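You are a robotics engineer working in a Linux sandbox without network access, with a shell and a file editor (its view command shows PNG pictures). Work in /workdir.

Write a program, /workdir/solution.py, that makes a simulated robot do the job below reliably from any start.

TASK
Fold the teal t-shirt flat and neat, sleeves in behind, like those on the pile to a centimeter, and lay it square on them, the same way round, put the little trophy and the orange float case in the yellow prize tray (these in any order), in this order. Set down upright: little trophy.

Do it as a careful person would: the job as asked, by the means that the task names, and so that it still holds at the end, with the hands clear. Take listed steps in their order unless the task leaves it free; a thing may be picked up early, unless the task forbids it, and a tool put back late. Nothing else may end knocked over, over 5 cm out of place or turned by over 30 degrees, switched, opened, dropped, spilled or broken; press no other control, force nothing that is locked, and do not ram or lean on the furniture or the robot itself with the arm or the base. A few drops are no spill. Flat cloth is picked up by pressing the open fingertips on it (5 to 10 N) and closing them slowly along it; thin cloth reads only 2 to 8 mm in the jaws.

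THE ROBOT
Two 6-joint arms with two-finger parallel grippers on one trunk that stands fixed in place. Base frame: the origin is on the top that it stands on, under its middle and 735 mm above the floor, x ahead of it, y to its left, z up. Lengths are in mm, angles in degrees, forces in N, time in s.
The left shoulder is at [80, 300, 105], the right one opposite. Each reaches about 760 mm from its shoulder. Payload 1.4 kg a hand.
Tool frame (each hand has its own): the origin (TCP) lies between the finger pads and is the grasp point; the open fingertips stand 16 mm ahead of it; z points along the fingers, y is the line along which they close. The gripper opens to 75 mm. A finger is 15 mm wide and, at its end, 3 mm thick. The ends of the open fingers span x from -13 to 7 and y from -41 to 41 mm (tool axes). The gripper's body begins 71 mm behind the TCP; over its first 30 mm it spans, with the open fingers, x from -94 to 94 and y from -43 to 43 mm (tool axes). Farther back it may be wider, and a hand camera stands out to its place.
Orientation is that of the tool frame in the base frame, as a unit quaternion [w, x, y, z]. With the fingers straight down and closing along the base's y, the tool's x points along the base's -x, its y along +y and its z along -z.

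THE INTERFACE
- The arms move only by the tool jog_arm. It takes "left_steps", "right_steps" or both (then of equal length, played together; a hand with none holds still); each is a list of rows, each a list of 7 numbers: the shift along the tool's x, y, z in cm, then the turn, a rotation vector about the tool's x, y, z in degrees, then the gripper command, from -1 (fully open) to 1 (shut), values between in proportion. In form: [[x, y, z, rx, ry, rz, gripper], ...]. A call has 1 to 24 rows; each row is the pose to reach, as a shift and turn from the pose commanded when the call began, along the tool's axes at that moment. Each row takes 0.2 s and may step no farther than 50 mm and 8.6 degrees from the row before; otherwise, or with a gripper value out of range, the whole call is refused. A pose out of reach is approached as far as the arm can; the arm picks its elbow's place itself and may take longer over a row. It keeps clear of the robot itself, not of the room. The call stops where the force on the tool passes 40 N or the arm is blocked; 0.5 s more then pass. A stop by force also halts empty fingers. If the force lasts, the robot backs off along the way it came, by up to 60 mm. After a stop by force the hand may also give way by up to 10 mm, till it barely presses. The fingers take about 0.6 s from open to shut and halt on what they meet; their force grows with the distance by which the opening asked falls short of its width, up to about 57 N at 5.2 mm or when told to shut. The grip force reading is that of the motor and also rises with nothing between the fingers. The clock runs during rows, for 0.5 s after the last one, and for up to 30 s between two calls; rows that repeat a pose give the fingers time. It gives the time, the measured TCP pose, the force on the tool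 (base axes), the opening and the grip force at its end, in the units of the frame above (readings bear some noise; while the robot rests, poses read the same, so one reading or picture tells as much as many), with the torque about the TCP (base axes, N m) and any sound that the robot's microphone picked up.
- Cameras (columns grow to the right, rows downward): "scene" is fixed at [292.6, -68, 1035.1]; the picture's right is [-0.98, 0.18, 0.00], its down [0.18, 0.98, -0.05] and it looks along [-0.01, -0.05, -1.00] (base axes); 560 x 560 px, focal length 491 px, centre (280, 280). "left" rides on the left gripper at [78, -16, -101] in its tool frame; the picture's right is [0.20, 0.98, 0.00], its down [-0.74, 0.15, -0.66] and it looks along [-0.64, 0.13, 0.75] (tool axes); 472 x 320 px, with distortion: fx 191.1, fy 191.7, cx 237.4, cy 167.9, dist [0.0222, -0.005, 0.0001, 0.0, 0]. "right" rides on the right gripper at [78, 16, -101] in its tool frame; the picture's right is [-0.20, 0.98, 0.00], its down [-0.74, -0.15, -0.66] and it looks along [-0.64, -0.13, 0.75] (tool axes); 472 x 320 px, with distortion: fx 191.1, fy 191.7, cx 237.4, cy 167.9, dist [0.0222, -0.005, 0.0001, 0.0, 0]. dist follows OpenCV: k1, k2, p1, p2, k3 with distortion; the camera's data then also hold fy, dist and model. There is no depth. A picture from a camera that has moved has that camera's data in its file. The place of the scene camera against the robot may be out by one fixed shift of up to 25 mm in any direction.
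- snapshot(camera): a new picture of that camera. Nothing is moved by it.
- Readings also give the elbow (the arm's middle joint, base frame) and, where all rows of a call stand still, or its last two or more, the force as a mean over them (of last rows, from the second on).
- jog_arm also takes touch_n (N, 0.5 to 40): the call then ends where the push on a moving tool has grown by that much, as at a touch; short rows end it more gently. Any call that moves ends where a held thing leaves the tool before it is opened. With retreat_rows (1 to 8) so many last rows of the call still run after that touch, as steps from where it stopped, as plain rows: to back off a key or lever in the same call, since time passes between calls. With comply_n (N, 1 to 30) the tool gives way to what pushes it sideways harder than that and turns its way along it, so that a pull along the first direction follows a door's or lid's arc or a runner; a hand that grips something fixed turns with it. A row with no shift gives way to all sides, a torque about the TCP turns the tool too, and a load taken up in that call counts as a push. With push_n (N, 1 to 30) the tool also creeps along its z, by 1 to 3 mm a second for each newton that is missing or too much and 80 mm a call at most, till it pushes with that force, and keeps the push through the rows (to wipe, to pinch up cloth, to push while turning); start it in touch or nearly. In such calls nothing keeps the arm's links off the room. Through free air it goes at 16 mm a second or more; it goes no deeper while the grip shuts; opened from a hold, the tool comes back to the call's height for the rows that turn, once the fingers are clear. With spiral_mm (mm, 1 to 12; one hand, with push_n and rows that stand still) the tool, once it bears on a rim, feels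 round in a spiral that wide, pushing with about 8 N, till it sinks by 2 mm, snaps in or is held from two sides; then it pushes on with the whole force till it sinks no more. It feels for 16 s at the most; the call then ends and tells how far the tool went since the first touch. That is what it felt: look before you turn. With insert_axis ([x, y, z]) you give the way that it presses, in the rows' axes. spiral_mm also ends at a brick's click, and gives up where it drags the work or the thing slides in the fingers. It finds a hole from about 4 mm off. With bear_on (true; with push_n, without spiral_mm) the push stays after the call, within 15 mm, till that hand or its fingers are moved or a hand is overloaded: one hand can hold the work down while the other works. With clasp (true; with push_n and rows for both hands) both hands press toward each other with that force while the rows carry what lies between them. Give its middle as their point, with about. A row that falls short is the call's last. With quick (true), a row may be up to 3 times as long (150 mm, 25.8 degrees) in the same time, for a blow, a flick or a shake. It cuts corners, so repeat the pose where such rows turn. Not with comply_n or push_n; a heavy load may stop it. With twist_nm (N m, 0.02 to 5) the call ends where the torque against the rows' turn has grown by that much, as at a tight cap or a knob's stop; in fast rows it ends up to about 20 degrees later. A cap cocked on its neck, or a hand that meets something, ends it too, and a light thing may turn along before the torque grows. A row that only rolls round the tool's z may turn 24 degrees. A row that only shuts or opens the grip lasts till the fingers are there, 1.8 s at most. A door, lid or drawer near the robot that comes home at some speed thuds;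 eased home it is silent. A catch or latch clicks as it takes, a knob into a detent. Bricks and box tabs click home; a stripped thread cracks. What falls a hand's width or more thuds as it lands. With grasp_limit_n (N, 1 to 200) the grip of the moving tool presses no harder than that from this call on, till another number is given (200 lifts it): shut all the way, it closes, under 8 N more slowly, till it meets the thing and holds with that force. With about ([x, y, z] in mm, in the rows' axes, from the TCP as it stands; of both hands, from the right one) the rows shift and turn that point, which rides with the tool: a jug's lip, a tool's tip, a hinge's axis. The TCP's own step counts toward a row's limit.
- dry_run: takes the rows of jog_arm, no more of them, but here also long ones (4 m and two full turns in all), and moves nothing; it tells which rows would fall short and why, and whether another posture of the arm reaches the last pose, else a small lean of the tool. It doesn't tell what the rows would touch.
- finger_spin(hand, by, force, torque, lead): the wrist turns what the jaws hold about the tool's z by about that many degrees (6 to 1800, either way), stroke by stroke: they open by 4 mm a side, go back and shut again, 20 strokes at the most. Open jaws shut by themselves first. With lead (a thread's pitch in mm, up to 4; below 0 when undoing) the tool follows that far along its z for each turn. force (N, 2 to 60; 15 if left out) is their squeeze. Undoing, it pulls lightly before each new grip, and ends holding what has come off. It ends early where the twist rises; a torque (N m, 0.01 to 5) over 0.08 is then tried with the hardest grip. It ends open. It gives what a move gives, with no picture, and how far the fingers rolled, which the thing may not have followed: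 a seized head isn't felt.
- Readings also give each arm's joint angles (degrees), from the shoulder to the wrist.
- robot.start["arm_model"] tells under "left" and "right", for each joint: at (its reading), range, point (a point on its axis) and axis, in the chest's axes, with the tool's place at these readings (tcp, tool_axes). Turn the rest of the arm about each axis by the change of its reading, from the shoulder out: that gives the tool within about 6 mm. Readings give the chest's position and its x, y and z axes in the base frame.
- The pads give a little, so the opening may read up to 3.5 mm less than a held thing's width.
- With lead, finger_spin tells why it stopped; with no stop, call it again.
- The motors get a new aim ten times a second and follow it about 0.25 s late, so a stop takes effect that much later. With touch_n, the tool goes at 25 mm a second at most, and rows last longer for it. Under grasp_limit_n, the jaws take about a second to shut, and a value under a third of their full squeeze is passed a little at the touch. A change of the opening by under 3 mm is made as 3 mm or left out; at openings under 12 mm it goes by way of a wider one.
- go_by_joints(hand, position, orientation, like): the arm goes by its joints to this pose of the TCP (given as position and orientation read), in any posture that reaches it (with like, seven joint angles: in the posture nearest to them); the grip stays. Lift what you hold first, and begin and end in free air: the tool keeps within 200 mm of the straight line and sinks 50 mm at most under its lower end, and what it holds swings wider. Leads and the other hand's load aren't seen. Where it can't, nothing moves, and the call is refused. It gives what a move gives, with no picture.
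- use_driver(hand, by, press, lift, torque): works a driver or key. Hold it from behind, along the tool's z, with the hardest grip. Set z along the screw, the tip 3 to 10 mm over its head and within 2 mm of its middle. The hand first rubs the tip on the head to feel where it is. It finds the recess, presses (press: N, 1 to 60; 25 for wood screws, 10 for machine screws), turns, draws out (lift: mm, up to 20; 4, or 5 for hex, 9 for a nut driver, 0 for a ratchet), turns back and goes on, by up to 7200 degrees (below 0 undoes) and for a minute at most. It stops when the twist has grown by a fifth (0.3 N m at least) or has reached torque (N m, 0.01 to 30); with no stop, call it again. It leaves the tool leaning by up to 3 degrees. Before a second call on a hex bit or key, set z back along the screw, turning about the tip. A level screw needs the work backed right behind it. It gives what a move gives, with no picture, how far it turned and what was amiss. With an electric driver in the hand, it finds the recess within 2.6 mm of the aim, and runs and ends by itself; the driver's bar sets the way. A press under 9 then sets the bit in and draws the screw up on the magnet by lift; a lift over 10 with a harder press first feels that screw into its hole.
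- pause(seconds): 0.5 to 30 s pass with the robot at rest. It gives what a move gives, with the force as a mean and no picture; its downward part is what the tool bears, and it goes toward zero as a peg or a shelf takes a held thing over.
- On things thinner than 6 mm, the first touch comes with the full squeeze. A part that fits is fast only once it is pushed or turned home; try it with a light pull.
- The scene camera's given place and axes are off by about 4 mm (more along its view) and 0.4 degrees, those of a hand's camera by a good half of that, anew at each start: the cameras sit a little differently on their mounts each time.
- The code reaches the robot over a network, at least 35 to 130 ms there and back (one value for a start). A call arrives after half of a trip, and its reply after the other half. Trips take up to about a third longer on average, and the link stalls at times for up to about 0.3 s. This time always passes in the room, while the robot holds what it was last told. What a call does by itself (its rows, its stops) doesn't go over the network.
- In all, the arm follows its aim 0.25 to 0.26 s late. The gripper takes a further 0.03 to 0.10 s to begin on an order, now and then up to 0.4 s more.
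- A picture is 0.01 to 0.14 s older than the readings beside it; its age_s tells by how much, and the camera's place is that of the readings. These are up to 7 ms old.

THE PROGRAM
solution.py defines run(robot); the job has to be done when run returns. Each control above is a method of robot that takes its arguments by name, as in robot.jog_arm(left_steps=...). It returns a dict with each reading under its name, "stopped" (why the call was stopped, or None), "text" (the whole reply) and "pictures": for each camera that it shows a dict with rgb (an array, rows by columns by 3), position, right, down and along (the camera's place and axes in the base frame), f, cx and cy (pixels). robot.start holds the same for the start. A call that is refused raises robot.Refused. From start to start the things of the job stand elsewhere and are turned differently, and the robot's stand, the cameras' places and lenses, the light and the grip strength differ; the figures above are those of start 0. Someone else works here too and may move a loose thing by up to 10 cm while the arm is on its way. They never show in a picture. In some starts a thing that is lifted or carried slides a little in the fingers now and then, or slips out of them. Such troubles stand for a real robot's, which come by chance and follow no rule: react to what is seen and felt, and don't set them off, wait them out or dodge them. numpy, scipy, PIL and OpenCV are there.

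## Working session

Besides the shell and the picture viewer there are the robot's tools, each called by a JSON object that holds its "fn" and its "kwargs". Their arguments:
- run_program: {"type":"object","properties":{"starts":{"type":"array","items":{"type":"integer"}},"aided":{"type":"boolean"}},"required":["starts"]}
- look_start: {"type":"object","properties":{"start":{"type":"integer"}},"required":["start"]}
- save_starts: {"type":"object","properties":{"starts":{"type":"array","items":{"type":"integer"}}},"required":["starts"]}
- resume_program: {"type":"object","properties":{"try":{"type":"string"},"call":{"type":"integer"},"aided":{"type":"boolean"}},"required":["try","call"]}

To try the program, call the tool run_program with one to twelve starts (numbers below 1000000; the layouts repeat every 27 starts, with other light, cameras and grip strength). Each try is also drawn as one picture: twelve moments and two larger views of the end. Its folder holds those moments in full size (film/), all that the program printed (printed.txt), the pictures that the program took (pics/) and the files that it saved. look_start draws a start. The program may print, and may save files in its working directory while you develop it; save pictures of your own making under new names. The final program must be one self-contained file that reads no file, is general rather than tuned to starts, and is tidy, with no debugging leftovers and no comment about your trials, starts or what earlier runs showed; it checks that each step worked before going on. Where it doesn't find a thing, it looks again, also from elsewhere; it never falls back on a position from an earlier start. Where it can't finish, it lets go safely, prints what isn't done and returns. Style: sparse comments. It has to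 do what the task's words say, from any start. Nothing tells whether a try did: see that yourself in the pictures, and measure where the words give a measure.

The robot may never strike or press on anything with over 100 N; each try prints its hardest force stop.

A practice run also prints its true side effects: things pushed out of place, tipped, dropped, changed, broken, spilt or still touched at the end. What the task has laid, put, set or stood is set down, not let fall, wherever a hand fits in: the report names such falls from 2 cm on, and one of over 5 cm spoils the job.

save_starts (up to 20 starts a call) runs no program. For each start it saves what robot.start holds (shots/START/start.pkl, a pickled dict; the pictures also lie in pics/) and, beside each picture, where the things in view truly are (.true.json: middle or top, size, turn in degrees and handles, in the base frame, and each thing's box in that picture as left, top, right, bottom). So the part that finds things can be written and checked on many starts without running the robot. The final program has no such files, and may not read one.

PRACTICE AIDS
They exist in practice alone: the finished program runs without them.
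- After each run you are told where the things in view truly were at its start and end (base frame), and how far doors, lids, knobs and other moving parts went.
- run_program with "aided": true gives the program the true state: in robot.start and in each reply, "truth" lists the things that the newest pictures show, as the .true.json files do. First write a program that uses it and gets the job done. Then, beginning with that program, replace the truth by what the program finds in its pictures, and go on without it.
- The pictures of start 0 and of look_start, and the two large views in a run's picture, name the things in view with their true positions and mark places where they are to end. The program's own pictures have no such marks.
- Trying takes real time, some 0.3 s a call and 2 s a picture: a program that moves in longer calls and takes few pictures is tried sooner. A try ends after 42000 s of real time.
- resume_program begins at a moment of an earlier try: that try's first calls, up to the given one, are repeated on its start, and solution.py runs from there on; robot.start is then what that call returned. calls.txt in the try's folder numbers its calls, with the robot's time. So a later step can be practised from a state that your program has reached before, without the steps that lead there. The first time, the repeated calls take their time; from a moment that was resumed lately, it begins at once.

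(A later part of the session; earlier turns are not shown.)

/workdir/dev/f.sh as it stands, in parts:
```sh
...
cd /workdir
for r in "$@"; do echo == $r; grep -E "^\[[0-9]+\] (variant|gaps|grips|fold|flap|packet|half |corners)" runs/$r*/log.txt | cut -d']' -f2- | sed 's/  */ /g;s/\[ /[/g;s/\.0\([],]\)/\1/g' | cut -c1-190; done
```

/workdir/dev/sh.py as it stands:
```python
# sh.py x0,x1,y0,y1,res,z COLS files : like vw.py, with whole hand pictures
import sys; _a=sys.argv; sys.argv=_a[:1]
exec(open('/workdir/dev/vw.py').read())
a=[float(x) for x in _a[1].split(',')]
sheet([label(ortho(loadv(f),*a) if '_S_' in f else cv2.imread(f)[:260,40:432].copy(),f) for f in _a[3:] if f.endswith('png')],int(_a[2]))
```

{"fn": "run_program", "kwargs": {"starts": [1,3,4,5,8,10,11,13,17,18,19,23], "aided": true}}

```text
start 1: the program ran to its end; ended at 320 s after 291 calls; force stops 0; side effects: none; picture: runs/043_start1/film.png
truly, at the start (base frame, mm): teal t-shirt middle [424.0, -116.0, 2.0], its own corners (two of the hem, then the upper outer ends) [[654.0, 52.0, 2.0], [657.0, -281.0, 2.0], [311.0, -369.0, 3.0], [307.0, 135.0, 3.0]], the middle of its top edge [221.0, -117.0, 2.0], 100% lying open; little trophy middle [446.0, -376.0, 26.0], turned 111.0 degrees; derby tray top [287.0, -437.0, 4.0], turned 79.0 degrees; orange float case middle [530.0, -442.0, 11.0], turned -148.0 degrees; folded teal t-shirt middle [444.0, 287.0, 31.0], turned 84.0 degrees; folded teal t-shirt middle [445.0, 289.0, 10.0], turned 82.0 degrees; sinker tin middle [352.0, 455.0, 8.0], turned 90.0 degrees; spoon case middle [442.0, 457.0, 8.0], turned 82.0 degrees; jig case middle [532.0, 460.0, 8.0], turned 96.0 degrees; yellow prize tray middle [287.0, -437.0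, 14.0], turned 79.0 degrees; flat box left back ear middle [355.0, 541.0, 2.0], turned to 0.0 degrees (shut 90.0, open 0.0); flat box left side middle [449.0, 541.0, 2.0], turned to 0.0 degrees (shut 90.0, open 0.0); flat box left front ear middle [545.0, 541.0, 2.0], turned to -0.0 degrees (shut 90.0, open 0.0); flat box back wall middle [354.0, 655.0, 2.0], turned to -0.0 degrees (shut 90.0, open 0.0); flat box middle [449.0, 655.0, 2.0], turned 90.0 degrees; flat box front wall middle [543.0, 655.0, 2.0], turned to -0.0 degrees (shut 90.0, open 0.0)
truly, at the end (base frame, mm): teal t-shirt middle [455.0, 278.0, 55.0], its own corners (two of the hem, then the upper outer ends) [[371.0, 236.0, 52.0], [386.0, 322.0, 51.0], [467.0, 265.0, 53.0], [415.0, 307.0, 61.0]], the middle of its top edge [340.0, 298.0, 43.0], 28% lying open; little trophy middle [310.0, -442.0, 30.0], turned 62.0 degrees; derby tray top [287.0, -437.0, 4.0], turned 79.0 degrees; orange float case middle [258.0, -431.0, 15.0], turned 162.0 degrees; yellow prize tray middle [287.0, -437.0, 14.0], turned 79.0 degrees; box leaflet middle [53.0, 655.0, 133.0], turned 90.0 degrees; sinker tin middle [352.0, 455.0, 8.0], turned 90.0 degrees; spoon case middle [442.0, 457.0, 8.0], turned 82.0 degrees; folded teal t-shirt middle [444.0, 287.0, 31.0], turned 84.0 degrees; folded teal t-shirt middle [445.0, 289.0, 10.0], turned 82.0 degrees; jig case middle [532.0, 460.0, 8.0], turned 96.0 degrees
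truly, parts that move: flat box left back ear turns from 90 (shut) to 0 (open) degrees: 0 at the start, 0 to 0 on the way, 0 at the end; flat box left side turns from 90 (shut) to 0 (open) degrees: 0 at the start, 0 to 0 on the way, 0 at the end; flat box left front ear turns from 90 (shut) to 0 (open) degrees: -0 at the start, -0 to -0 on the way, -0 at the end; flat box back wall turns from 90 (shut) to 0 (open) degrees: -0 at the start, -0 to -0 on the way, -0 at the end; flat box front wall turns from 90 (shut) to 0 (open) degrees: -0 at the start, -0 to -0 on the way, -0 at the end; flat box left lid wing turns from 90 (shut) to 0 (open) degrees: 0 at the start, 0 to 0 on the way, 0 at the end; flat box lid turns from 90 (shut) to 0 (open) degrees: -0 at the start, -0 to -0 on the way, -0 at the end; flat box right back ear turns from 90 (shut) to 0 (open) degrees: 0 at the start, 0 to 0 on the way, 0 at the end

start 3: the program ran to its end; ended at 243 s after 225 calls; force stops 0; side effects: none; picture: runs/043_start3/film.png
truly, at the start (base frame, mm): teal t-shirt middle [356.0, -110.0, 2.0], its own corners (two of the hem, then the upper outer ends) [[587.0, 57.0, 2.0], [587.0, -276.0, 2.0], [241.0, -362.0, 3.0], [241.0, 142.0, 3.0]], the middle of its top edge [153.0, -110.0, 2.0], 100% lying open; little trophy middle [447.0, -472.0, 26.0], turned -104.0 degrees; derby tray top [283.0, -436.0, 4.0], turned 79.0 degrees; orange float case middle [411.0, -371.0, 11.0], turned 102.0 degrees; folded teal t-shirt middle [328.0, 306.0, 31.0], turned 96.0 degrees; folded teal t-shirt middle [328.0, 299.0, 10.0], turned 94.0 degrees; spoon case middle [392.0, 457.0, 8.0], turned 82.0 degrees; jig case middle [482.0, 460.0, 8.0], turned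 96.0 degrees; sinker tin middle [302.0, 455.0, 8.0], turned 90.0 degrees; yellow prize tray middle [283.0, -436.0, 14.0], turned 79.0 degrees; flat box left side middle [399.0, 541.0, 2.0], turned to 0.0 degrees (shut 90.0, open 0.0); flat box left back ear middle [305.0, 541.0, 2.0], turned to 0.0 degrees (shut 90.0, open 0.0); flat box left front ear middle [495.0, 541.0, 2.0], turned to -0.0 degrees (shut 90.0, open 0.0); flat box middle [399.0, 655.0, 2.0], turned 90.0 degrees; flat box front wall middle [493.0, 655.0, 2.0], turned to -0.0 degrees (shut 90.0, open 0.0); flat box wall top middle [519.0, 655.0, 2.0], turned to -0.0 degrees (shut 90.0, open 0.0)
truly, at the end (base frame, mm): teal t-shirt middle [301.0, -6.0, 4.0], its own corners (two of the hem, then the upper outer ends) [[523.0, 45.0, 18.0], [524.0, -145.0, 7.0], [177.0, -202.0, 2.0], [192.0, -11.0, 11.0]], the middle of its top edge [102.0, 26.0, 2.0], 78% lying open; little trophy middle [246.0, -427.0, 30.0], turned -104.0 degrees; derby tray top [283.0, -436.0, 4.0], turned 79.0 degrees; orange float case middle [303.0, -440.0, 15.0], turned 163.0 degrees; yellow prize tray middle [283.0, -436.0, 14.0], turned 79.0 degrees; sinker tin middle [302.0, 455.0, 8.0], turned 90.0 degrees; folded teal t-shirt middle [328.0, 306.0, 31.0], turned 96.0 degrees; spoon case middle [392.0, 457.0, 8.0], turned 82.0 degrees; flat box left side middle [399.0, 541.0, 2.0], turned to 0.0 degrees (shut 90.0, open 0.0); folded teal t-shirt middle [328.0, 299.0, 10.0], turned 94.0 degrees; jig case middle [482.0, 460.0, 8.0], turned 96.0 degrees; flat box left front ear middle [495.0, 541.0, 2.0], turned to -0.0 degrees (shut 90.0, open 0.0)
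truly, parts that move: flat box left side turns from 90 (shut) to 0 (open) degrees: 0 at the start, 0 to 0 on the way, 0 at the end; flat box left back ear turns from 90 (shut) to 0 (open) degrees: 0 at the start, 0 to 0 on the way, 0 at the end; flat box left front ear turns from 90 (shut) to 0 (open) degrees: -0 at the start, -0 to -0 on the way, -0 at the end; flat box front wall turns from 90 (shut) to 0 (open) degrees: -0 at the start, -0 to -0 on the way, -0 at the end; flat box wall top turns from 90 (shut) to 0 (open) degrees: -0 at the start, -0 to -0 on the way, -0 at the end; flat box left lid wing turns from 90 (shut) to 0 (open) degrees: 0 at the start, 0 to 0 on the way, 0 at the end; flat box lid turns from 90 (shut) to 0 (open) degrees: -0 at the start, -0 to -0 on the way, -0 at the end; flat box lid flap turns from 90 (shut) to 0 (open) degrees: 0 at the start, 0 to 0 on the way, 0 at the end
Not done, the t-shirt: the cloth could not be pinched up
Not done, the prize tray: not seen standing in the tray: little trophy

start 4: the program ran to its end; ended at 332 s after 305 calls; force stops 0; side effects: none; picture: runs/043_start4/film.png
truly, at the start (base frame, mm): teal t-shirt middle [385.0, -16.0, 2.0], its own corners (two of the hem, then the upper outer ends) [[613.0, 155.0, 2.0], [620.0, -178.0, 2.0], [277.0, -270.0, 5.0], [265.0, 234.0, 3.0]], the middle of its top edge [182.0, -20.0, 2.0], 100% lying open; little trophy middle [447.0, -241.0, 26.0], turned 66.0 degrees; derby tray top [326.0, -326.0, 4.0], turned 91.0 degrees; orange float case middle [494.0, -390.0, 11.0], turned 125.0 degrees; folded teal t-shirt middle [464.0, 398.0, 31.0], turned 94.0 degrees; folded teal t-shirt middle [463.0, 393.0, 10.0], turned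 91.0 degrees; yellow prize tray middle [326.0, -326.0, 14.0], turned 91.0 degrees; sinker tin middle [352.0, 555.0, 8.0], turned 90.0 degrees; spoon case middle [442.0, 557.0, 8.0], turned 82.0 degrees; jig case middle [532.0, 560.0, 8.0], turned 96.0 degrees; flat box left back ear middle [355.0, 641.0, 2.0], turned to 0.0 degrees (shut 90.0, open 0.0); flat box left side middle [449.0, 641.0, 2.0], turned to 0.0 degrees (shut 90.0, open 0.0); flat box left front ear middle [545.0, 641.0, 2.0], turned to -0.0 degrees (shut 90.0, open 0.0); flat box left lid wing middle [263.0, 651.0, 2.0], turned to 0.0 degrees (shut 90.0, open 0.0)
truly, at the end (base frame, mm): teal t-shirt middle [481.0, 390.0, 55.0], its own corners (two of the hem, then the upper outer ends) [[405.0, 349.0, 51.0], [400.0, 427.0, 52.0], [450.0, 358.0, 60.0], [484.0, 397.0, 46.0]], the middle of its top edge [368.0, 383.0, 43.0], 28% lying open; little trophy middle [356.0, -325.0, 30.0], turned 84.0 degrees; derby tray top [326.0, -326.0, 4.0], turned 91.0 degrees; orange float case middle [301.0, -327.0, 15.0], turned -176.0 degrees; sinker tin middle [352.0, 555.0, 8.0], turned 90.0 degrees; flat box left lid wing middle [263.0, 651.0, 2.0], turned to 0.0 degrees (shut 90.0, open 0.0); yellow prize tray middle [326.0, -326.0, 14.0], turned 91.0 degrees; flat box left back ear middle [355.0, 641.0, 2.0], turned to 0.0 degrees (shut 90.0, open 0.0); spoon case middle [442.0, 557.0, 8.0], turned 82.0 degrees; folded teal t-shirt middle [464.0, 398.0, 31.0], turned 94.0 degrees; flat box lid middle [265.0, 755.0, 2.0], turned to -0.0 degrees (shut 90.0, open 0.0); folded teal t-shirt middle [463.0, 393.0, 10.0], turned 91.0 degrees; flat box left side middle [449.0, 641.0, 2.0], turned to 0.0 degrees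 (shut 90.0, open 0.0); flat box back wall middle [354.0, 755.0, 2.0], turned to -0.0 degrees (shut 90.0, open 0.0); jig case middle [532.0, 560.0, 8.0], turned 96.0 degrees; flat box middle [449.0, 755.0, 2.0], turned 90.0 degrees
truly, parts that move: flat box left back ear turns from 90 (shut) to 0 (open) degrees: 0 at the start, 0 to 0 on the way, 0 at the end; flat box left side turns from 90 (shut) to 0 (open) degrees: 0 at the start, 0 to 0 on the way, 0 at the end; flat box left front ear turns from 90 (shut) to 0 (open) degrees: -0 at the start, -0 to -0 on the way, -0 at the end; flat box left lid wing turns from 90 (shut) to 0 (open) degrees: 0 at the start, 0 to 0 on the way, 0 at the end; flat box lid turns from 90 (shut) to 0 (open) degrees: -0 at the start, -0 to -0 on the way, -0 at the end; flat box back wall turns from 90 (shut) to 0 (open) degrees: -0 at the start, -0 to -0 on the way, -0 at the end; flat box lid flap turns from 90 (shut) to 0 (open) degrees: 0 at the start, 0 to 0 on the way, 0 at the end; flat box front wall turns from 90 (shut) to 0 (open) degrees: -0 at the start, -0 to -0 on the way, -0 at the end

start 5: the program ran to its end; ended at 199 s after 191 calls; force stops 0; side effects: none; picture: runs/043_start5/film.png
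truly, at the start (base frame, mm): teal t-shirt middle [306.0, -60.0, 2.0], its own corners (two of the hem, then the upper outer ends) [[537.0, 107.0, 2.0], [537.0, -226.0, 2.0], [191.0, -312.0, 3.0], [191.0, 192.0, 3.0]], the middle of its top edge [103.0, -60.0, 2.0], 100% lying open; little trophy middle [477.0, -285.0, 26.0], turned 128.0 degrees; derby tray top [223.0, -402.0, 4.0], turned 106.0 degrees; orange float case middle [490.0, -402.0, 11.0], turned 153.0 degrees; folded teal t-shirt middle [336.0, 343.0, 31.0], turned 83.0 degrees; folded teal t-shirt middle [337.0, 345.0, 10.0], turned 80.0 degrees; jig case middle [432.0, 510.0, 8.0], turned 96.0 degrees; yellow prize tray middle [223.0, -402.0, 14.0], turned 106.0 degrees; spoon case middle [342.0, 507.0, 8.0], turned 82.0 degrees; flat box left side middle [349.0, 591.0, 2.0], turned to 0.0 degrees (shut 90.0, open 0.0); flat box left front ear middle [445.0, 591.0, 2.0], turned to -0.0 degrees (shut 90.0, open 0.0); flat box front wall middle [443.0, 705.0, 2.0], turned to -0.0 degrees (shut 90.0, open 0.0); flat box middle [349.0, 705.0, 2.0], turned 90.0 degrees; flat box wall top middle [469.0, 705.0, 2.0], turned to -0.0 degrees (shut 90.0, open 0.0); flat box inner wall middle [494.0, 705.0, 2.0], turned to 0.0 degrees (shut 90.0, open 0.0)
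truly, at the end (base frame, mm): teal t-shirt middle [302.0, 3.0, 4.0], its own corners (two of the hem, then the upper outer ends) [[527.0, 54.0, 16.0], [516.0, -148.0, 6.0], [167.0, -202.0, 2.0], [198.0, 1.0, 12.0]], the middle of its top edge [104.0, 46.0, 2.0], 81% lying open; little trophy middle [205.0, -407.0, 30.0], turned 65.0 degrees; derby tray top [223.0, -402.0, 4.0], turned 106.0 degrees; orange float case middle [249.0, -395.0, 22.0], turned -167.0 degrees; yellow prize tray middle [223.0, -402.0, 14.0], turned 106.0 degrees; folded teal t-shirt middle [336.0, 343.0, 31.0], turned 83.0 degrees; folded teal t-shirt middle [337.0, 345.0, 10.0], turned 80.0 degrees
truly, parts that move: flat box left side turns from 90 (shut) to 0 (open) degrees: 0 at the start, 0 to 0 on the way, 0 at the end; flat box left front ear turns from 90 (shut) to 0 (open) degrees: -0 at the start, -0 to -0 on the way, -0 at the end; flat box front wall turns from 90 (shut) to 0 (open) degrees: -0 at the start, -0 to -0 on the way, -0 at the end; flat box wall top turns from 90 (shut) to 0 (open) degrees: -0 at the start, -0 to -0 on the way, -0 at the end; flat box inner wall turns from 90 (shut) to 0 (open) degrees: 0 at the start, 0 to 0 on the way, 0 at the end; flat box left lid wing turns from 90 (shut) to 0 (open) degrees: 0 at the start, 0 to 0 on the way, 0 at the end; flat box left back ear turns from 90 (shut) to 0 (open) degrees: 0 at the start, 0 to 0 on the way, 0 at the end; flat box lid turns from 90 (shut) to 0 (open) degrees: -0 at the start, -0 to -0 on the way, -0 at the end
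Not done, the t-shirt: the cloth could not be pinched up

start 8: the program ran to its end; ended at 222 s after 216 calls; force stops 0; side effects: none; picture: runs/043_start8/film.png
truly, at the start (base frame, mm): teal t-shirt middle [362.0, -67.0, 2.0], its own corners (two of the hem, then the upper outer ends) [[593.0, 100.0, 2.0], [594.0, -233.0, 2.0], [249.0, -319.0, 2.0], [247.0, 185.0, 3.0]], the middle of its top edge [159.0, -67.0, 2.0], 100% lying open; little trophy middle [452.0, -261.0, 26.0], turned 55.0 degrees; derby tray top [329.0, -391.0, 4.0], turned 82.0 degrees; orange float case middle [553.0, -437.0, 11.0], turned -86.0 degrees; folded teal t-shirt middle [432.0, 340.0, 31.0], turned 84.0 degrees; folded teal t-shirt middle [434.0, 342.0, 10.0], turned 82.0 degrees; spoon case middle [392.0, 507.0, 8.0], turned 82.0 degrees; sinker tin middle [302.0, 505.0, 8.0], turned 90.0 degrees; jig case middle [482.0, 510.0, 8.0], turned 96.0 degrees; yellow prize tray middle [329.0, -391.0, 14.0], turned 82.0 degrees; flat box left side middle [399.0, 591.0, 2.0], turned to 0.0 degrees (shut 90.0, open 0.0); flat box left front ear middle [495.0, 591.0, 2.0], turned to -0.0 degrees (shut 90.0, open 0.0); flat box middle [399.0, 705.0, 2.0], turned 90.0 degrees; flat box front wall middle [493.0, 705.0, 2.0], turned to -0.0 degrees (shut 90.0, open 0.0); flat box wall top middle [519.0, 705.0, 2.0], turned to -0.0 degrees (shut 90.0, open 0.0); flat box inner wall middle [544.0, 705.0, 2.0], turned to 0.0 degrees (shut 90.0, open 0.0)
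truly, at the end (base frame, mm): teal t-shirt middle [318.0, 65.0, 11.0], its own corners (two of the hem, then the upper outer ends) [[399.0, 107.0, 10.0], [406.0, -36.0, 16.0], [337.0, 91.0, 5.0], [368.0, 40.0, 13.0]], the middle of its top edge [432.0, 73.0, 2.0], 33% lying open; little trophy middle [308.0, -355.0, 30.0], turned 82.0 degrees; derby tray top [326.0, -387.0, 4.0], turned 82.0 degrees; orange float case middle [350.0, -390.0, 15.0], turned -43.0 degrees; flat box left lid wing middle [213.0, 601.0, 2.0], turned to 0.0 degrees (shut 90.0, open 0.0); yellow prize tray middle [326.0, -387.0, 14.0], turned 82.0 degrees; box leaflet middle [3.0, 705.0, 133.0], turned 90.0 degrees; flat box lid middle [215.0, 705.0, 2.0], turned to -0.0 degrees (shut 90.0, open 0.0); flat box lid flap middle [131.0, 705.0, 2.0], turned to 0.0 degrees (shut 90.0, open 0.0); folded teal t-shirt middle [432.0, 340.0, 31.0], turned 84.0 degrees; folded teal t-shirt middle [434.0, 342.0, 10.0], turned 82.0 degrees; flat box right lid wing middle [213.0, 809.0, 2.0], turned to 0.0 degrees (shut 90.0, open 0.0)
truly, parts that move: flat box left side turns from 90 (shut) to 0 (open) degrees: 0 at the start, 0 to 0 on the way, 0 at the end; flat box left front ear turns from 90 (shut) to 0 (open) degrees: -0 at the start, -0 to -0 on the way, -0 at the end; flat box front wall turns from 90 (shut) to 0 (open) degrees: -0 at the start, -0 to -0 on the way, -0 at the end; flat box wall top turns from 90 (shut) to 0 (open) degrees: -0 at the start, -0 to -0 on the way, -0 at the end; flat box inner wall turns from 90 (shut) to 0 (open) degrees: 0 at the start, 0 to 0 on the way, 0 at the end; flat box left lid wing turns from 90 (shut) to 0 (open) degrees: 0 at the start, 0 to 0 on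 the way, 0 at the end; flat box left back ear turns from 90 (shut) to 0 (open) degrees: 0 at the start, 0 to 0 on the way, 0 at the end; flat box lid turns from 90 (shut) to 0 (open) degrees: -0 at the start, -0 to -0 on the way, -0 at the end
Not done, the t-shirt: the edges of the folded t-shirt were not seen

start 10: the program ran to its end; ended at 324 s after 300 calls; force stops 0; side effects: none; picture: runs/043_start10/film.png
truly, at the start (base frame, mm): teal t-shirt middle [347.0, -18.0, 2.0], its own corners (two of the hem, then the upper outer ends) [[576.0, 152.0, 2.0], [581.0, -181.0, 2.0], [236.0, -272.0, 3.0], [229.0, 233.0, 3.0]], the middle of its top edge [144.0, -21.0, 2.0], 100% lying open; little trophy middle [541.0, -260.0, 26.0], turned 75.0 degrees; derby tray top [319.0, -345.0, 4.0], turned 103.0 degrees; orange float case middle [484.0, -341.0, 11.0], turned -83.0 degrees; folded teal t-shirt middle [346.0, 392.0, 31.0], turned 97.0 degrees; folded teal t-shirt middle [346.0, 385.0, 10.0], turned 94.0 degrees; yellow prize tray middle [319.0, -345.0, 14.0], turned 103.0 degrees; spoon case middle [392.0, 557.0, 8.0], turned 82.0 degrees; jig case middle [482.0, 560.0, 8.0], turned 96.0 degrees; flat box left side middle [399.0, 641.0, 2.0], turned to 0.0 degrees (shut 90.0, open 0.0); flat box left front ear middle [495.0, 641.0, 2.0], turned to -0.0 degrees (shut 90.0, open 0.0)
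truly, at the end (base frame, mm): teal t-shirt middle [358.0, 390.0, 54.0], its own corners (two of the hem, then the upper outer ends) [[286.0, 334.0, 51.0], [274.0, 430.0, 51.0], [352.0, 361.0, 50.0], [308.0, 414.0, 53.0]], the middle of its top edge [240.0, 387.0, 43.0], 30% lying open; little trophy middle [293.0, -351.0, 30.0], turned 97.0 degrees; derby tray top [319.0, -345.0, 4.0], turned 103.0 degrees; orange float case middle [343.0, -338.0, 15.0], turned 6.0 degrees; folded teal t-shirt middle [346.0, 393.0, 31.0], turned 97.0 degrees; yellow prize tray middle [319.0, -345.0, 14.0], turned 103.0 degrees; spoon case middle [392.0, 557.0, 8.0], turned 82.0 degrees; jig case middle [482.0, 560.0, 8.0], turned 96.0 degrees
truly, parts that move: flat box left side turns from 90 (shut) to 0 (open) degrees: 0 at the start, 0 to 0 on the way, 0 at the end; flat box left front ear turns from 90 (shut) to 0 (open) degrees: -0 at the start, -0 to -0 on the way, -0 at the end; flat box lid turns from 90 (shut) to 0 (open) degrees: -0 at the start, -0 to -0 on the way, -0 at the end; flat box lid flap turns from 90 (shut) to 0 (open) degrees: 0 at the start, 0 to 0 on the way, 0 at the end; flat box right lid wing turns from 90 (shut) to 0 (open) degrees: 0 at the start, 0 to 0 on the way, 0 at the end; flat box left back ear turns from 90 (shut) to 0 (open) degrees: 0 at the start, 0 to 0 on the way, 0 at the end; flat box back wall turns from 90 (shut) to 0 (open) degrees: -0 at the start, -0 to -0 on the way, -0 at the end; flat box left lid wing turns from 90 (shut) to 0 (open) degrees: 0 at the start, 0 to 0 on the way, 0 at the end
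Not done, the t-shirt: it is folded to 226 by 209 mm, unlike those on the pile

start 11: the program ran to its end; ended at 219 s after 216 calls; force stops 0; side effects: none; picture: runs/043_start11/film.png
truly, at the start (base frame, mm): teal t-shirt middle [338.0, -19.0, 2.0], its own corners (two of the hem, then the upper outer ends) [[568.0, 149.0, 2.0], [571.0, -184.0, 2.0], [226.0, -272.0, 3.0], [221.0, 232.0, 3.0]], the middle of its top edge [135.0, -21.0, 2.0], 100% lying open; little trophy middle [404.0, -265.0, 26.0], turned 91.0 degrees; derby tray top [329.0, -350.0, 4.0], turned 88.0 degrees; orange float case middle [528.0, -273.0, 11.0], turned -147.0 degrees; folded teal t-shirt middle [409.0, 376.0, 31.0], turned 77.0 degrees; folded teal t-shirt middle [411.0, 375.0, 10.0], turned 74.0 degrees; yellow prize tray middle [329.0, -350.0, 14.0], turned 88.0 degrees; spoon case middle [392.0, 557.0, 8.0], turned 82.0 degrees; jig case middle [482.0, 560.0, 8.0], turned 96.0 degrees; flat box left side middle [399.0, 641.0, 2.0], turned to 0.0 degrees (shut 90.0, open 0.0); flat box left front ear middle [495.0, 641.0, 2.0], turned to -0.0 degrees (shut 90.0, open 0.0)
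truly, at the end (base frame, mm): teal t-shirt middle [332.0, 107.0, 11.0], its own corners (two of the hem, then the upper outer ends) [[415.0, 165.0, 5.0], [421.0, 1.0, 15.0], [345.0, 141.0, 5.0], [383.0, 80.0, 11.0]], the middle of its top edge [452.0, 113.0, 2.0], 34% lying open; little trophy middle [360.0, -350.0, 30.0], turned -8.0 degrees; derby tray top [329.0, -350.0, 4.0], turned 88.0 degrees; orange float case middle [312.0, -349.0, 15.0], turned 171.0 degrees; yellow prize tray middle [329.0, -350.0, 14.0], turned 88.0 degrees; folded teal t-shirt middle [409.0, 376.0, 31.0], turned 77.0 degrees; folded teal t-shirt middle [411.0, 375.0, 10.0], turned 74.0 degrees; box leaflet middle [3.0, 755.0, 133.0], turned 90.0 degrees; flat box lid flap middle [131.0, 755.0, 2.0], turned to 0.0 degrees (shut 90.0, open 0.0)
truly, parts that move: flat box left side turns from 90 (shut) to 0 (open) degrees: 0 at the start, 0 to 0 on the way, 0 at the end; flat box left front ear turns from 90 (shut) to 0 (open) degrees: -0 at the start, -0 to -0 on the way, -0 at the end; flat box left lid wing turns from 90 (shut) to 0 (open) degrees: 0 at the start, 0 to 0 on the way, 0 at the end; flat box lid turns from 90 (shut) to 0 (open) degrees: -0 at the start, -0 to -0 on the way, -0 at the end; flat box lid flap turns from 90 (shut) to 0 (open) degrees: 0 at the start, 0 to 0 on the way, 0 at the end; flat box right lid wing turns from 90 (shut) to 0 (open) degrees: 0 at the start, 0 to 0 on the way, 0 at the end; flat box left back ear turns from 90 (shut) to 0 (open) degrees: 0 at the start, 0 to 0 on the way, 0 at the end; flat box back wall turns from 90 (shut) to 0 (open) degrees: -0 at the start, -0 to -0 on the way, -0 at the end
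Not done, the t-shirt: the edges of the folded t-shirt were not seen

start 13: the program ran to its end; ended at 292 s after 271 calls; force stops 0; side effects: none; picture: runs/043_start13/film.png
truly, at the start (base frame, mm): teal t-shirt middle [353.0, -114.0, 2.0], its own corners (two of the hem, then the upper outer ends) [[583.0, 54.0, 2.0], [586.0, -278.0, 2.0], [240.0, -367.0, 3.0], [236.0, 137.0, 3.0]], the middle of its top edge [150.0, -116.0, 2.0], 100% lying open; little trophy middle [445.0, -415.0, 26.0], turned 154.0 degrees; derby tray top [265.0, -459.0, 4.0], turned 89.0 degrees; orange float case middle [520.0, -470.0, 11.0], turned -55.0 degrees; folded teal t-shirt middle [383.0, 281.0, 31.0], turned 84.0 degrees; folded teal t-shirt middle [385.0, 283.0, 10.0], turned 82.0 degrees; sinker tin middle [352.0, 455.0, 8.0], turned 90.0 degrees; spoon case middle [442.0, 457.0, 8.0], turned 82.0 degrees; yellow prize tray middle [265.0, -459.0, 14.0], turned 89.0 degrees; jig case middle [532.0, 460.0, 8.0], turned 96.0 degrees; flat box left back ear middle [355.0, 541.0, 2.0], turned to 0.0 degrees (shut 90.0, open 0.0); flat box left side middle [449.0, 541.0, 2.0], turned to 0.0 degrees (shut 90.0, open 0.0); flat box left front ear middle [545.0, 541.0, 2.0], turned to -0.0 degrees (shut 90.0, open 0.0); flat box back wall middle [354.0, 655.0, 2.0], turned to -0.0 degrees (shut 90.0, open 0.0); flat box middle [449.0, 655.0, 2.0], turned 90.0 degrees; flat box front wall middle [543.0, 655.0, 2.0], turned to -0.0 degrees (shut 90.0, open 0.0)
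truly, at the end (base frame, mm): teal t-shirt middle [363.0, 13.0, 13.0], its own corners (two of the hem, then the upper outer ends) [[276.0, -9.0, 10.0], [275.0, 42.0, 16.0], [357.0, -7.0, 5.0], [327.0, 52.0, 19.0]], the middle of its top edge [252.0, 42.0, 7.0], 28% lying open; little trophy middle [241.0, -460.0, 30.0], turned 145.0 degrees; derby tray top [265.0, -459.0, 4.0], turned 89.0 degrees; orange float case middle [291.0, -461.0, 15.0], turned 3.0 degrees; yellow prize tray middle [265.0, -459.0, 14.0], turned 89.0 degrees; box leaflet middle [53.0, 655.0, 133.0], turned 90.0 degrees; sinker tin middle [352.0, 455.0, 8.0], turned 90.0 degrees; flat box lid flap middle [181.0, 655.0, 2.0], turned to 0.0 degrees (shut 90.0, open 0.0); flat box lid middle [265.0, 655.0, 2.0], turned to -0.0 degrees (shut 90.0, open 0.0); folded teal t-shirt middle [383.0, 281.0, 31.0], turned 84.0 degrees; folded teal t-shirt middle [385.0, 283.0, 10.0], turned 82.0 degrees; flat box right lid wing middle [263.0, 759.0, 2.0], turned to 0.0 degrees (shut 90.0, open 0.0)
truly, parts that move: flat box left back ear turns from 90 (shut) to 0 (open) degrees: 0 at the start, 0 to 0 on the way, 0 at the end; flat box left side turns from 90 (shut) to 0 (open) degrees: 0 at the start, 0 to 0 on the way, 0 at the end; flat box left front ear turns from 90 (shut) to 0 (open) degrees: -0 at the start, -0 to -0 on the way, -0 at the end; flat box back wall turns from 90 (shut) to 0 (open) degrees: -0 at the start, -0 to -0 on the way, -0 at the end; flat box front wall turns from 90 (shut) to 0 (open) degrees: -0 at the start, -0 to -0 on the way, -0 at the end; flat box left lid wing turns from 90 (shut) to 0 (open) degrees: 0 at the start, 0 to 0 on the way, 0 at the end; flat box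 lid flap turns from 90 (shut) to 0 (open) degrees: 0 at the start, 0 to 0 on the way, 0 at the end; flat box lid turns from 90 (shut) to 0 (open) degrees: -0 at the start, -0 to -0 on the way, -0 at the end
Not done, the t-shirt: the print of the folded t-shirt was not seen

start 17: the program ran to its end; ended at 178 s after 164 calls; force stops 0; side effects: none; picture: runs/043_start17/film.png
truly, at the start (base frame, mm): teal t-shirt middle [293.0, 34.0, 2.0], its own corners (two of the hem, then the upper outer ends) [[524.0, 201.0, 2.0], [524.0, -132.0, 2.0], [178.0, -218.0, 3.0], [178.0, 286.0, 3.0]], the middle of its top edge [90.0, 34.0, 2.0], 100% lying open; little trophy middle [392.0, -277.0, 26.0], turned 141.0 degrees; derby tray top [230.0, -303.0, 4.0], turned 98.0 degrees; orange float case middle [493.0, -213.0, 11.0], turned 75.0 degrees; folded teal t-shirt middle [398.0, 437.0, 31.0], turned 100.0 degrees; folded teal t-shirt middle [399.0, 427.0, 10.0], turned 98.0 degrees; yellow prize tray middle [230.0, -303.0, 14.0], turned 98.0 degrees; jig case middle [432.0, 610.0, 8.0], turned 96.0 degrees; flat box left front ear middle [445.0, 691.0, 2.0], turned to -0.0 degrees (shut 90.0, open 0.0)
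truly, at the end (base frame, mm): teal t-shirt middle [298.0, 21.0, 3.0], its own corners (two of the hem, then the upper outer ends) [[543.0, 164.0, 2.0], [510.0, -156.0, 6.0], [155.0, -194.0, 1.0], [204.0, 281.0, 2.0]], the middle of its top edge [98.0, 36.0, 2.0], 100% lying open; little trophy middle [260.0, -298.0, 30.0], turned -177.0 degrees; derby tray top [230.0, -303.0, 4.0], turned 98.0 degrees; orange float case middle [192.0, -234.0, 17.0], turned 35.0 degrees; yellow prize tray middle [230.0, -303.0, 14.0], turned 98.0 degrees; folded teal t-shirt middle [398.0, 437.0, 31.0], turned 100.0 degrees; folded teal t-shirt middle [399.0, 427.0, 10.0], turned 98.0 degrees
truly, parts that move: flat box left front ear turns from 90 (shut) to 0 (open) degrees: -0 at the start, -0 to -0 on the way, -0 at the end; flat box left lid wing turns from 90 (shut) to 0 (open) degrees: 0 at the start, 0 to 0 on the way, 0 at the end; flat box left back ear turns from 90 (shut) to 0 (open) degrees: 0 at the start, 0 to 0 on the way, 0 at the end; flat box left side turns from 90 (shut) to 0 (open) degrees: 0 at the start, 0 to 0 on the way, 0 at the end; flat box lid turns from 90 (shut) to 0 (open) degrees: -0 at the start, -0 to -0 on the way, -0 at the end; flat box back wall turns from 90 (shut) to 0 (open) degrees: -0 at the start, -0 to -0 on the way, -0 at the end; flat box lid flap turns from 90 (shut) to 0 (open) degrees: 0 at the start, 0 to 0 on the way, 0 at the end; flat box front wall turns from 90 (shut) to 0 (open) degrees: -0 at the start, -0 to -0 on the way, -0 at the end
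Not done, the t-shirt: the cloth could not be pinched up
Not done, the prize tray: not seen standing in the tray: orange float case

start 18: the program ran to its end; ended at 359 s after 326 calls; force stops 0; side effects: none; picture: runs/043_start18/film.png
truly, at the start (base frame, mm): teal t-shirt middle [306.0, -60.0, 2.0], its own corners (two of the hem, then the upper outer ends) [[537.0, 107.0, 2.0], [537.0, -226.0, 2.0], [191.0, -312.0, 3.0], [191.0, 192.0, 3.0]], the middle of its top edge [103.0, -60.0, 2.0], 100% lying open; little trophy middle [436.0, -314.0, 26.0], turned -127.0 degrees; derby tray top [242.0, -403.0, 4.0], turned 106.0 degrees; orange float case middle [496.0, -420.0, 11.0], turned 12.0 degrees; folded teal t-shirt middle [322.0, 330.0, 31.0], turned 101.0 degrees; folded teal t-shirt middle [322.0, 321.0, 10.0], turned 98.0 degrees; jig case middle [432.0, 510.0, 8.0], turned 96.0 degrees; spoon case middle [342.0, 507.0, 8.0], turned 82.0 degrees; yellow prize tray middle [242.0, -403.0, 14.0], turned 106.0 degrees; flat box left front ear middle [445.0, 591.0, 2.0], turned to -0.0 degrees (shut 90.0, open 0.0); flat box left side middle [349.0, 591.0, 2.0], turned to 0.0 degrees (shut 90.0, open 0.0); flat box front wall middle [443.0, 705.0, 2.0], turned to -0.0 degrees (shut 90.0, open 0.0); flat box middle [349.0, 705.0, 2.0], turned 90.0 degrees; flat box wall top middle [469.0, 705.0, 2.0], turned to -0.0 degrees (shut 90.0, open 0.0); flat box inner wall middle [494.0, 705.0, 2.0], turned to 0.0 degrees (shut 90.0, open 0.0)
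truly, at the end (base frame, mm): teal t-shirt middle [331.0, 321.0, 53.0], its own corners (two of the hem, then the upper outer ends) [[258.0, 266.0, 51.0], [248.0, 350.0, 50.0], [307.0, 283.0, 47.0], [283.0, 353.0, 56.0]], the middle of its top edge [219.0, 323.0, 43.0], 30% lying open; little trophy middle [214.0, -412.0, 30.0], turned -116.0 degrees; derby tray top [242.0, -403.0, 4.0], turned 106.0 degrees; orange float case middle [265.0, -398.0, 15.0], turned 12.0 degrees; yellow prize tray middle [242.0, -403.0, 14.0], turned 106.0 degrees; folded teal t-shirt middle [322.0, 330.0, 31.0], turned 101.0 degrees; folded teal t-shirt middle [322.0, 321.0, 10.0], turned 98.0 degrees; jig case middle [432.0, 510.0, 8.0], turned 96.0 degrees
truly, parts that move: flat box left front ear turns from 90 (shut) to 0 (open) degrees: -0 at the start, -0 to -0 on the way, -0 at the end; flat box left side turns from 90 (shut) to 0 (open) degrees: 0 at the start, 0 to 0 on the way, 0 at the end; flat box front wall turns from 90 (shut) to 0 (open) degrees: -0 at the start, -0 to -0 on the way, -0 at the end; flat box wall top turns from 90 (shut) to 0 (open) degrees: -0 at the start, -0 to -0 on the way, -0 at the end; flat box inner wall turns from 90 (shut) to 0 (open) degrees: 0 at the start, 0 to 0 on the way, 0 at the end; flat box left lid wing turns from 90 (shut) to 0 (open) degrees: 0 at the start, 0 to 0 on the way, 0 at the end; flat box lid turns from 90 (shut) to 0 (open) degrees: -0 at the start, -0 to -0 on the way, -0 at the end; flat box lid flap turns from 90 (shut) to 0 (open) degrees: 0 at the start, 0 to 0 on the way, 0 at the end

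start 19: the program ran to its end; ended at 340 s after 318 calls; force stops 0; side effects: none; picture: runs/043_start19/film.png
truly, at the start (base frame, mm): teal t-shirt middle [406.0, 40.0, 2.0], its own corners (two of the hem, then the upper outer ends) [[637.0, 207.0, 2.0], [637.0, -126.0, 2.0], [291.0, -212.0, 3.0], [291.0, 292.0, 3.0]], the middle of its top edge [203.0, 40.0, 2.0], 100% lying open; little trophy middle [418.0, -235.0, 26.0], turned -44.0 degrees; derby tray top [295.0, -324.0, 4.0], turned 88.0 degrees; orange float case middle [537.0, -214.0, 11.0], turned 116.0 degrees; yellow prize tray middle [295.0, -324.0, 14.0], turned 88.0 degrees; folded teal t-shirt middle [418.0, 436.0, 31.0], turned 88.0 degrees; folded teal t-shirt middle [420.0, 435.0, 10.0], turned 86.0 degrees; spoon case middle [442.0, 607.0, 8.0], turned 82.0 degrees; jig case middle [532.0, 610.0, 8.0], turned 96.0 degrees; flat box left side middle [449.0, 691.0, 2.0], turned to 0.0 degrees (shut 90.0, open 0.0); flat box left front ear middle [545.0, 691.0, 2.0], turned to -0.0 degrees (shut 90.0, open 0.0)
truly, at the end (base frame, mm): teal t-shirt middle [433.0, 425.0, 54.0], its own corners (two of the hem, then the upper outer ends) [[343.0, 380.0, 48.0], [368.0, 481.0, 48.0], [395.0, 392.0, 56.0], [454.0, 421.0, 48.0]], the middle of its top edge [316.0, 424.0, 46.0], 29% lying open; little trophy middle [294.0, -328.0, 30.0], turned -120.0 degrees; derby tray top [295.0, -324.0, 4.0], turned 88.0 degrees; orange float case middle [335.0, -323.0, 22.0], turned 91.0 degrees; yellow prize tray middle [295.0, -324.0, 14.0], turned 88.0 degrees; folded teal t-shirt middle [418.0, 436.0, 31.0], turned 88.0 degrees; jig case middle [532.0, 610.0, 8.0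], turned 96.0 degrees
truly, parts that move: flat box left side turns from 90 (shut) to 0 (open) degrees: 0 at the start, 0 to 0 on the way, 0 at the end; flat box left front ear turns from 90 (shut) to 0 (open) degrees: -0 at the start, -0 to -0 on the way, -0 at the end; flat box lid flap turns from 90 (shut) to 0 (open) degrees: 0 at the start, 0 to 0 on the way, 0 at the end; flat box lid turns from 90 (shut) to 0 (open) degrees: -0 at the start, -0 to -0 on the way, -0 at the end; flat box left back ear turns from 90 (shut) to 0 (open) degrees: 0 at the start, 0 to 0 on the way, 0 at the end; flat box left lid wing turns from 90 (shut) to 0 (open) degrees: 0 at the start, 0 to 0 on the way, 0 at the end; flat box back wall turns from 90 (shut) to 0 (open) degrees: -0 at the start, -0 to -0 on the way, -0 at the end; flat box front wall turns from 90 (shut) to 0 (open) degrees: -0 at the start, -0 to -0 on the way, -0 at the end

start 23: the program ran to its end; ended at 178 s after 168 calls; force stops 0; side effects: none; picture: runs/043_start23/film.png
truly, at the start (base frame, mm): teal t-shirt middle [306.0, -10.0, 2.0], its own corners (two of the hem, then the upper outer ends) [[537.0, 157.0, 2.0], [537.0, -176.0, 2.0], [191.0, -262.0, 3.0], [191.0, 242.0, 3.0]], the middle of its top edge [103.0, -10.0, 2.0], 100% lying open; little trophy middle [444.0, -355.0, 26.0], turned 144.0 degrees; derby tray top [270.0, -369.0, 4.0], turned 97.0 degrees; orange float case middle [529.0, -338.0, 11.0], turned -40.0 degrees; folded teal t-shirt middle [378.0, 389.0, 31.0], turned 107.0 degrees; folded teal t-shirt middle [379.0, 382.0, 10.0], turned 104.0 degrees; yellow prize tray middle [270.0, -369.0, 14.0], turned 97.0 degrees; spoon case middle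 [342.0, 557.0, 8.0], turned 82.0 degrees; jig case middle [432.0, 560.0, 8.0], turned 96.0 degrees; flat box left side middle [349.0, 641.0, 2.0], turned to 0.0 degrees (shut 90.0, open 0.0); flat box left front ear middle [445.0, 641.0, 2.0], turned to -0.0 degrees (shut 90.0, open 0.0)
truly, at the end (base frame, mm): teal t-shirt middle [287.0, -39.0, 3.0], its own corners (two of the hem, then the upper outer ends) [[506.0, 137.0, 2.0], [526.0, -184.0, 2.0], [185.0, -291.0, 2.0], [184.0, 65.0, 17.0]], the middle of its top edge [85.0, -43.0, 2.0], 97% lying open; little trophy middle [279.0, -345.0, 20.0], turned -18.0 degrees; derby tray top [270.0, -369.0, 4.0], turned 97.0 degrees; orange float case middle [237.0, -379.0, 21.0], turned 11.0 degrees; yellow prize tray middle [270.0, -369.0, 14.0], turned 97.0 degrees; folded teal t-shirt middle [378.0, 389.0, 31.0], turned 107.0 degrees; folded teal t-shirt middle [379.0, 382.0, 10.0], turned 104.0 degrees; jig case middle [432.0, 560.0, 8.0], turned 96.0 degrees
truly, parts that move: flat box left side turns from 90 (shut) to 0 (open) degrees: 0 at the start, 0 to 0 on the way, 0 at the end; flat box left front ear turns from 90 (shut) to 0 (open) degrees: -0 at the start, -0 to -0 on the way, -0 at the end; flat box front wall turns from 90 (shut) to 0 (open) degrees: -0 at the start, -0 to -0 on the way, -0 at the end; flat box left lid wing turns from 90 (shut) to 0 (open) degrees: 0 at the start, 0 to 0 on the way, 0 at the end; flat box left back ear turns from 90 (shut) to 0 (open) degrees: 0 at the start, 0 to 0 on the way, 0 at the end; flat box lid turns from 90 (shut) to 0 (open) degrees: -0 at the start, -0 to -0 on the way, -0 at the end; flat box back wall turns from 90 (shut) to 0 (open) degrees: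 -0 at the start, -0 to -0 on the way, -0 at the end; flat box lid flap turns from 90 (shut) to 0 (open) degrees: 0 at the start, 0 to 0 on the way, 0 at the end
Not done, the t-shirt: a move was cut short: stopped in row 5 (left hand): the held thing left the tool; the commanded pose is now the measured one
Not done, the prize tray: not seen standing in the tray: orange float case
```

```bash
cd /workdir; for s in 1 3 4 5 8 10 11 13 17 18 19 23; do echo "== $s"; grep -E "^\[[0-9]+\] (gaps|grips|fold|packet|corners)" runs/043_start$s/log.txt | cut -d']' -f2- | sed 's/  */ /g;s/\[ /[/g;s/\.0\([],]\)/\1/g;s/\.[0-9]\([0-9]\)\+//g' | sed -E 's/([0-9]{2})\.[0-9]?/\1/g' | tr '\n' ';' | cut -c1-640; echo; done
```

```text
== 1
 gaps [1.7, 1.7]; grips [101 239] [426 147] lines [102 92]; fold 1 [92 93 94 94 93 95 96 97 97 95 92 88]; gaps [1.8, 2.1]; grips [100 239] [425 146] lines [104 87]; fold -1 [-85 -87 -89 -90 -92 -93 -95 -97 -98 -98 -96 -97]; gaps [3.6, 3.5]; corners [13 93] [12 -86] grips [33 73] [32 -65] middle -3; packet [326 -47 181] [231 196] 2; packet [317 -55 -0.4] [230 196] 0; packet [417 14 -6.7] [228 196] 2;

== 3
 gaps [1.8, 1.8]; grips [102 238] [426 148] lines [102 92]; fold 1 [87 88 90 89 90 91 92 93 92 92 90 87]; gaps [0, 1.8]; gaps [0]; gaps [0]; gaps [0];

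== 4
 gaps [0, 1.3]; gaps [1.5]; grips [101 239] [421 144 ] lines [102 91]; fold -1 [-96 -98 -99 -98 -98 -99 -100 -100 -101 -100 -97 -96]; gaps [2, 2.2]; grips [102 237] [424 148] lines [101 86 ]; fold 1 [91 91 92 92 92 92 91 92 91 90 86 83]; gaps [2, 2.4]; corners [14 91] [12 -97] grips [33 66] [31 -75] middle -5; packet [379 115 178 ] [225 197] 2; packet [363 135 0.6] [226 199] 2; packet [496 127 6.2] [228 197] 2;

== 5
 gaps [2.5, 1.7]; grips [102 238] [433 146] lines [102 92]; fold 1 [90 101 101 99 97 98 98 98 97 95 93 94]; gaps [0, 2.1]; gaps [0]; gaps [0]; gaps [0];

== 8
 gaps [0, 1.7]; gaps [2.2]; grips [102 237] [424 142] lines [102 92]; fold 1 [87 89 88 88 88 88 89 91 93 93 90 88]; gaps [1.4, 1.7]; grips [101 239] [433 149] lines [108 90 ]; fold -1 [-99 -103 -106 -109 -111 -116 -116 -117 nan nan nan nan]; gaps [2.2, 2.5]; corners [17 86] [18 -101] grips [37 64] [38 -80] middle -12;

== 10
 gaps [1.5, 1.8]; grips [102 238] [426 147] lines [102 92]; fold 1 [92 92 93 92 91 93 95 97 98 98 96 92]; gaps [1.5, 1.8]; grips [102 238] [427 147] lines [105 86]; fold -1 [-94 -95 -96 -97 -97 -98 -98 -98 -98 -98 -96 -94]; gaps [3.8, 3]; corners [12 92] [13 -94] grips [32 71 ] [34 -71] middle 0; packet [377 120 181] [228 208] 2; packet [368 129 -0.6] [227 208 ] 2; packet [374 124 8.3] [225 209] 2;

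== 11
 gaps [0, 1.7]; gaps [1.8]; grips [102 238] [431 143] lines [102 92]; fold 1 [94 95 94 93 92 93 95 98 100 99 100 103]; gaps [1.1, 2.1]; grips [102 236] [432 146] lines [104 85 ]; fold -1 [-90 -94 -98 -102 -106 -110 -112 -117 nan nan nan nan]; gaps [2.7, 2.7]; corners [18 95] [15 -92] grips [36 74] [35 -68 ] middle -8;

== 13
 gaps [2.4, 1.6]; grips [103 237] [425 147] lines [102 92]; fold 1 [78 83 83 84 83 86 87 88 88 89 89 87]; gaps [2, 0]; gaps [2.2]; grips [102 233] [427 150] lines [111 92]; fold -1 [-101 -103 -102 -99 -96 -92 -84 -86 -88 -90 -91 -90]; gaps [2.1, 2.9]; corners [14 79] [26 -103] grips [34 54] [45 -81] middle -2; packet [319 -35 181] [227 190] 2; packet [306 -46 1.6] [226 190] 2; packet [354 15 -6.6] [226 189] 2;

== 17
 gaps [0, 1.5]; gaps [0]; gaps [0]; gaps [0];

== 18
 gaps [2.2, 1.8]; grips [102 238] [425 146] lines [102 92]; fold 1 [84 86 87 87 88 90 90 90 90 90 88 84]; gaps [2, 2]; grips [102 239] [426 145] lines [109 91]; fold -1 [-96 -97 -99 -99 -100 -101 -100 -100 -99 -97 -95 -93]; gaps [2.5, 3.1]; corners [12 85] [15 -96] grips [31 63] [36 -74] middle -3; packet [326 49 181] [229 195] 0; packet [315 54 0.3] [224 194] 0; packet [364 66 12] [225 196] 2;

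== 19
 gaps [1.1, 1.5]; grips [102 238 ] [434 146] lines [102 91]; fold -1 [-90 -90 -91 -91 -92 -93 -94 -94 -95 -95 -94 -91]; gaps [1.5, 0]; gaps [1.7]; grips [104 233 ] [435 147] lines [106 88]; fold 1 [92 94 95 96 96 99 101 102 102 102 101 101]; gaps [2.9, 2.1]; corners [17 92] [13 -86] grips [37 71] [32 -64] middle 3; packet [375 154 182] [226 198] 2; packet [366 150 -11] [227 196] 2; packet [394 156 -1.4] [227 198] 2; packet [395 156 -1.6] [227 198] 2;

== 23
 gaps [2.1, 1.1]; grips [102 238] [427 148] lines [102 92];
```

```bash
cd /workdir; python3 dev/sh.py 50,560,-230,200,2.0,8 8 $(for s in 1 4 10 13 18 8 11 19; do ls runs/043_start$s/v/*S_flap.png | head -1; done) $(for s in 1 4 10 13 18 8 11 19; do ls runs/043_start$s/v/*S_flap.png | tail -1; done) $(for s in 1 4 10 13 18 8 11 19; do ls runs/043_start$s/v/*S_half.png; done) $(for s in 1 4 10 13 18 8 11 19; do ls runs/043_start$s/v/*S_packet.png | tail -1; done)
```

```text
(no output)
```

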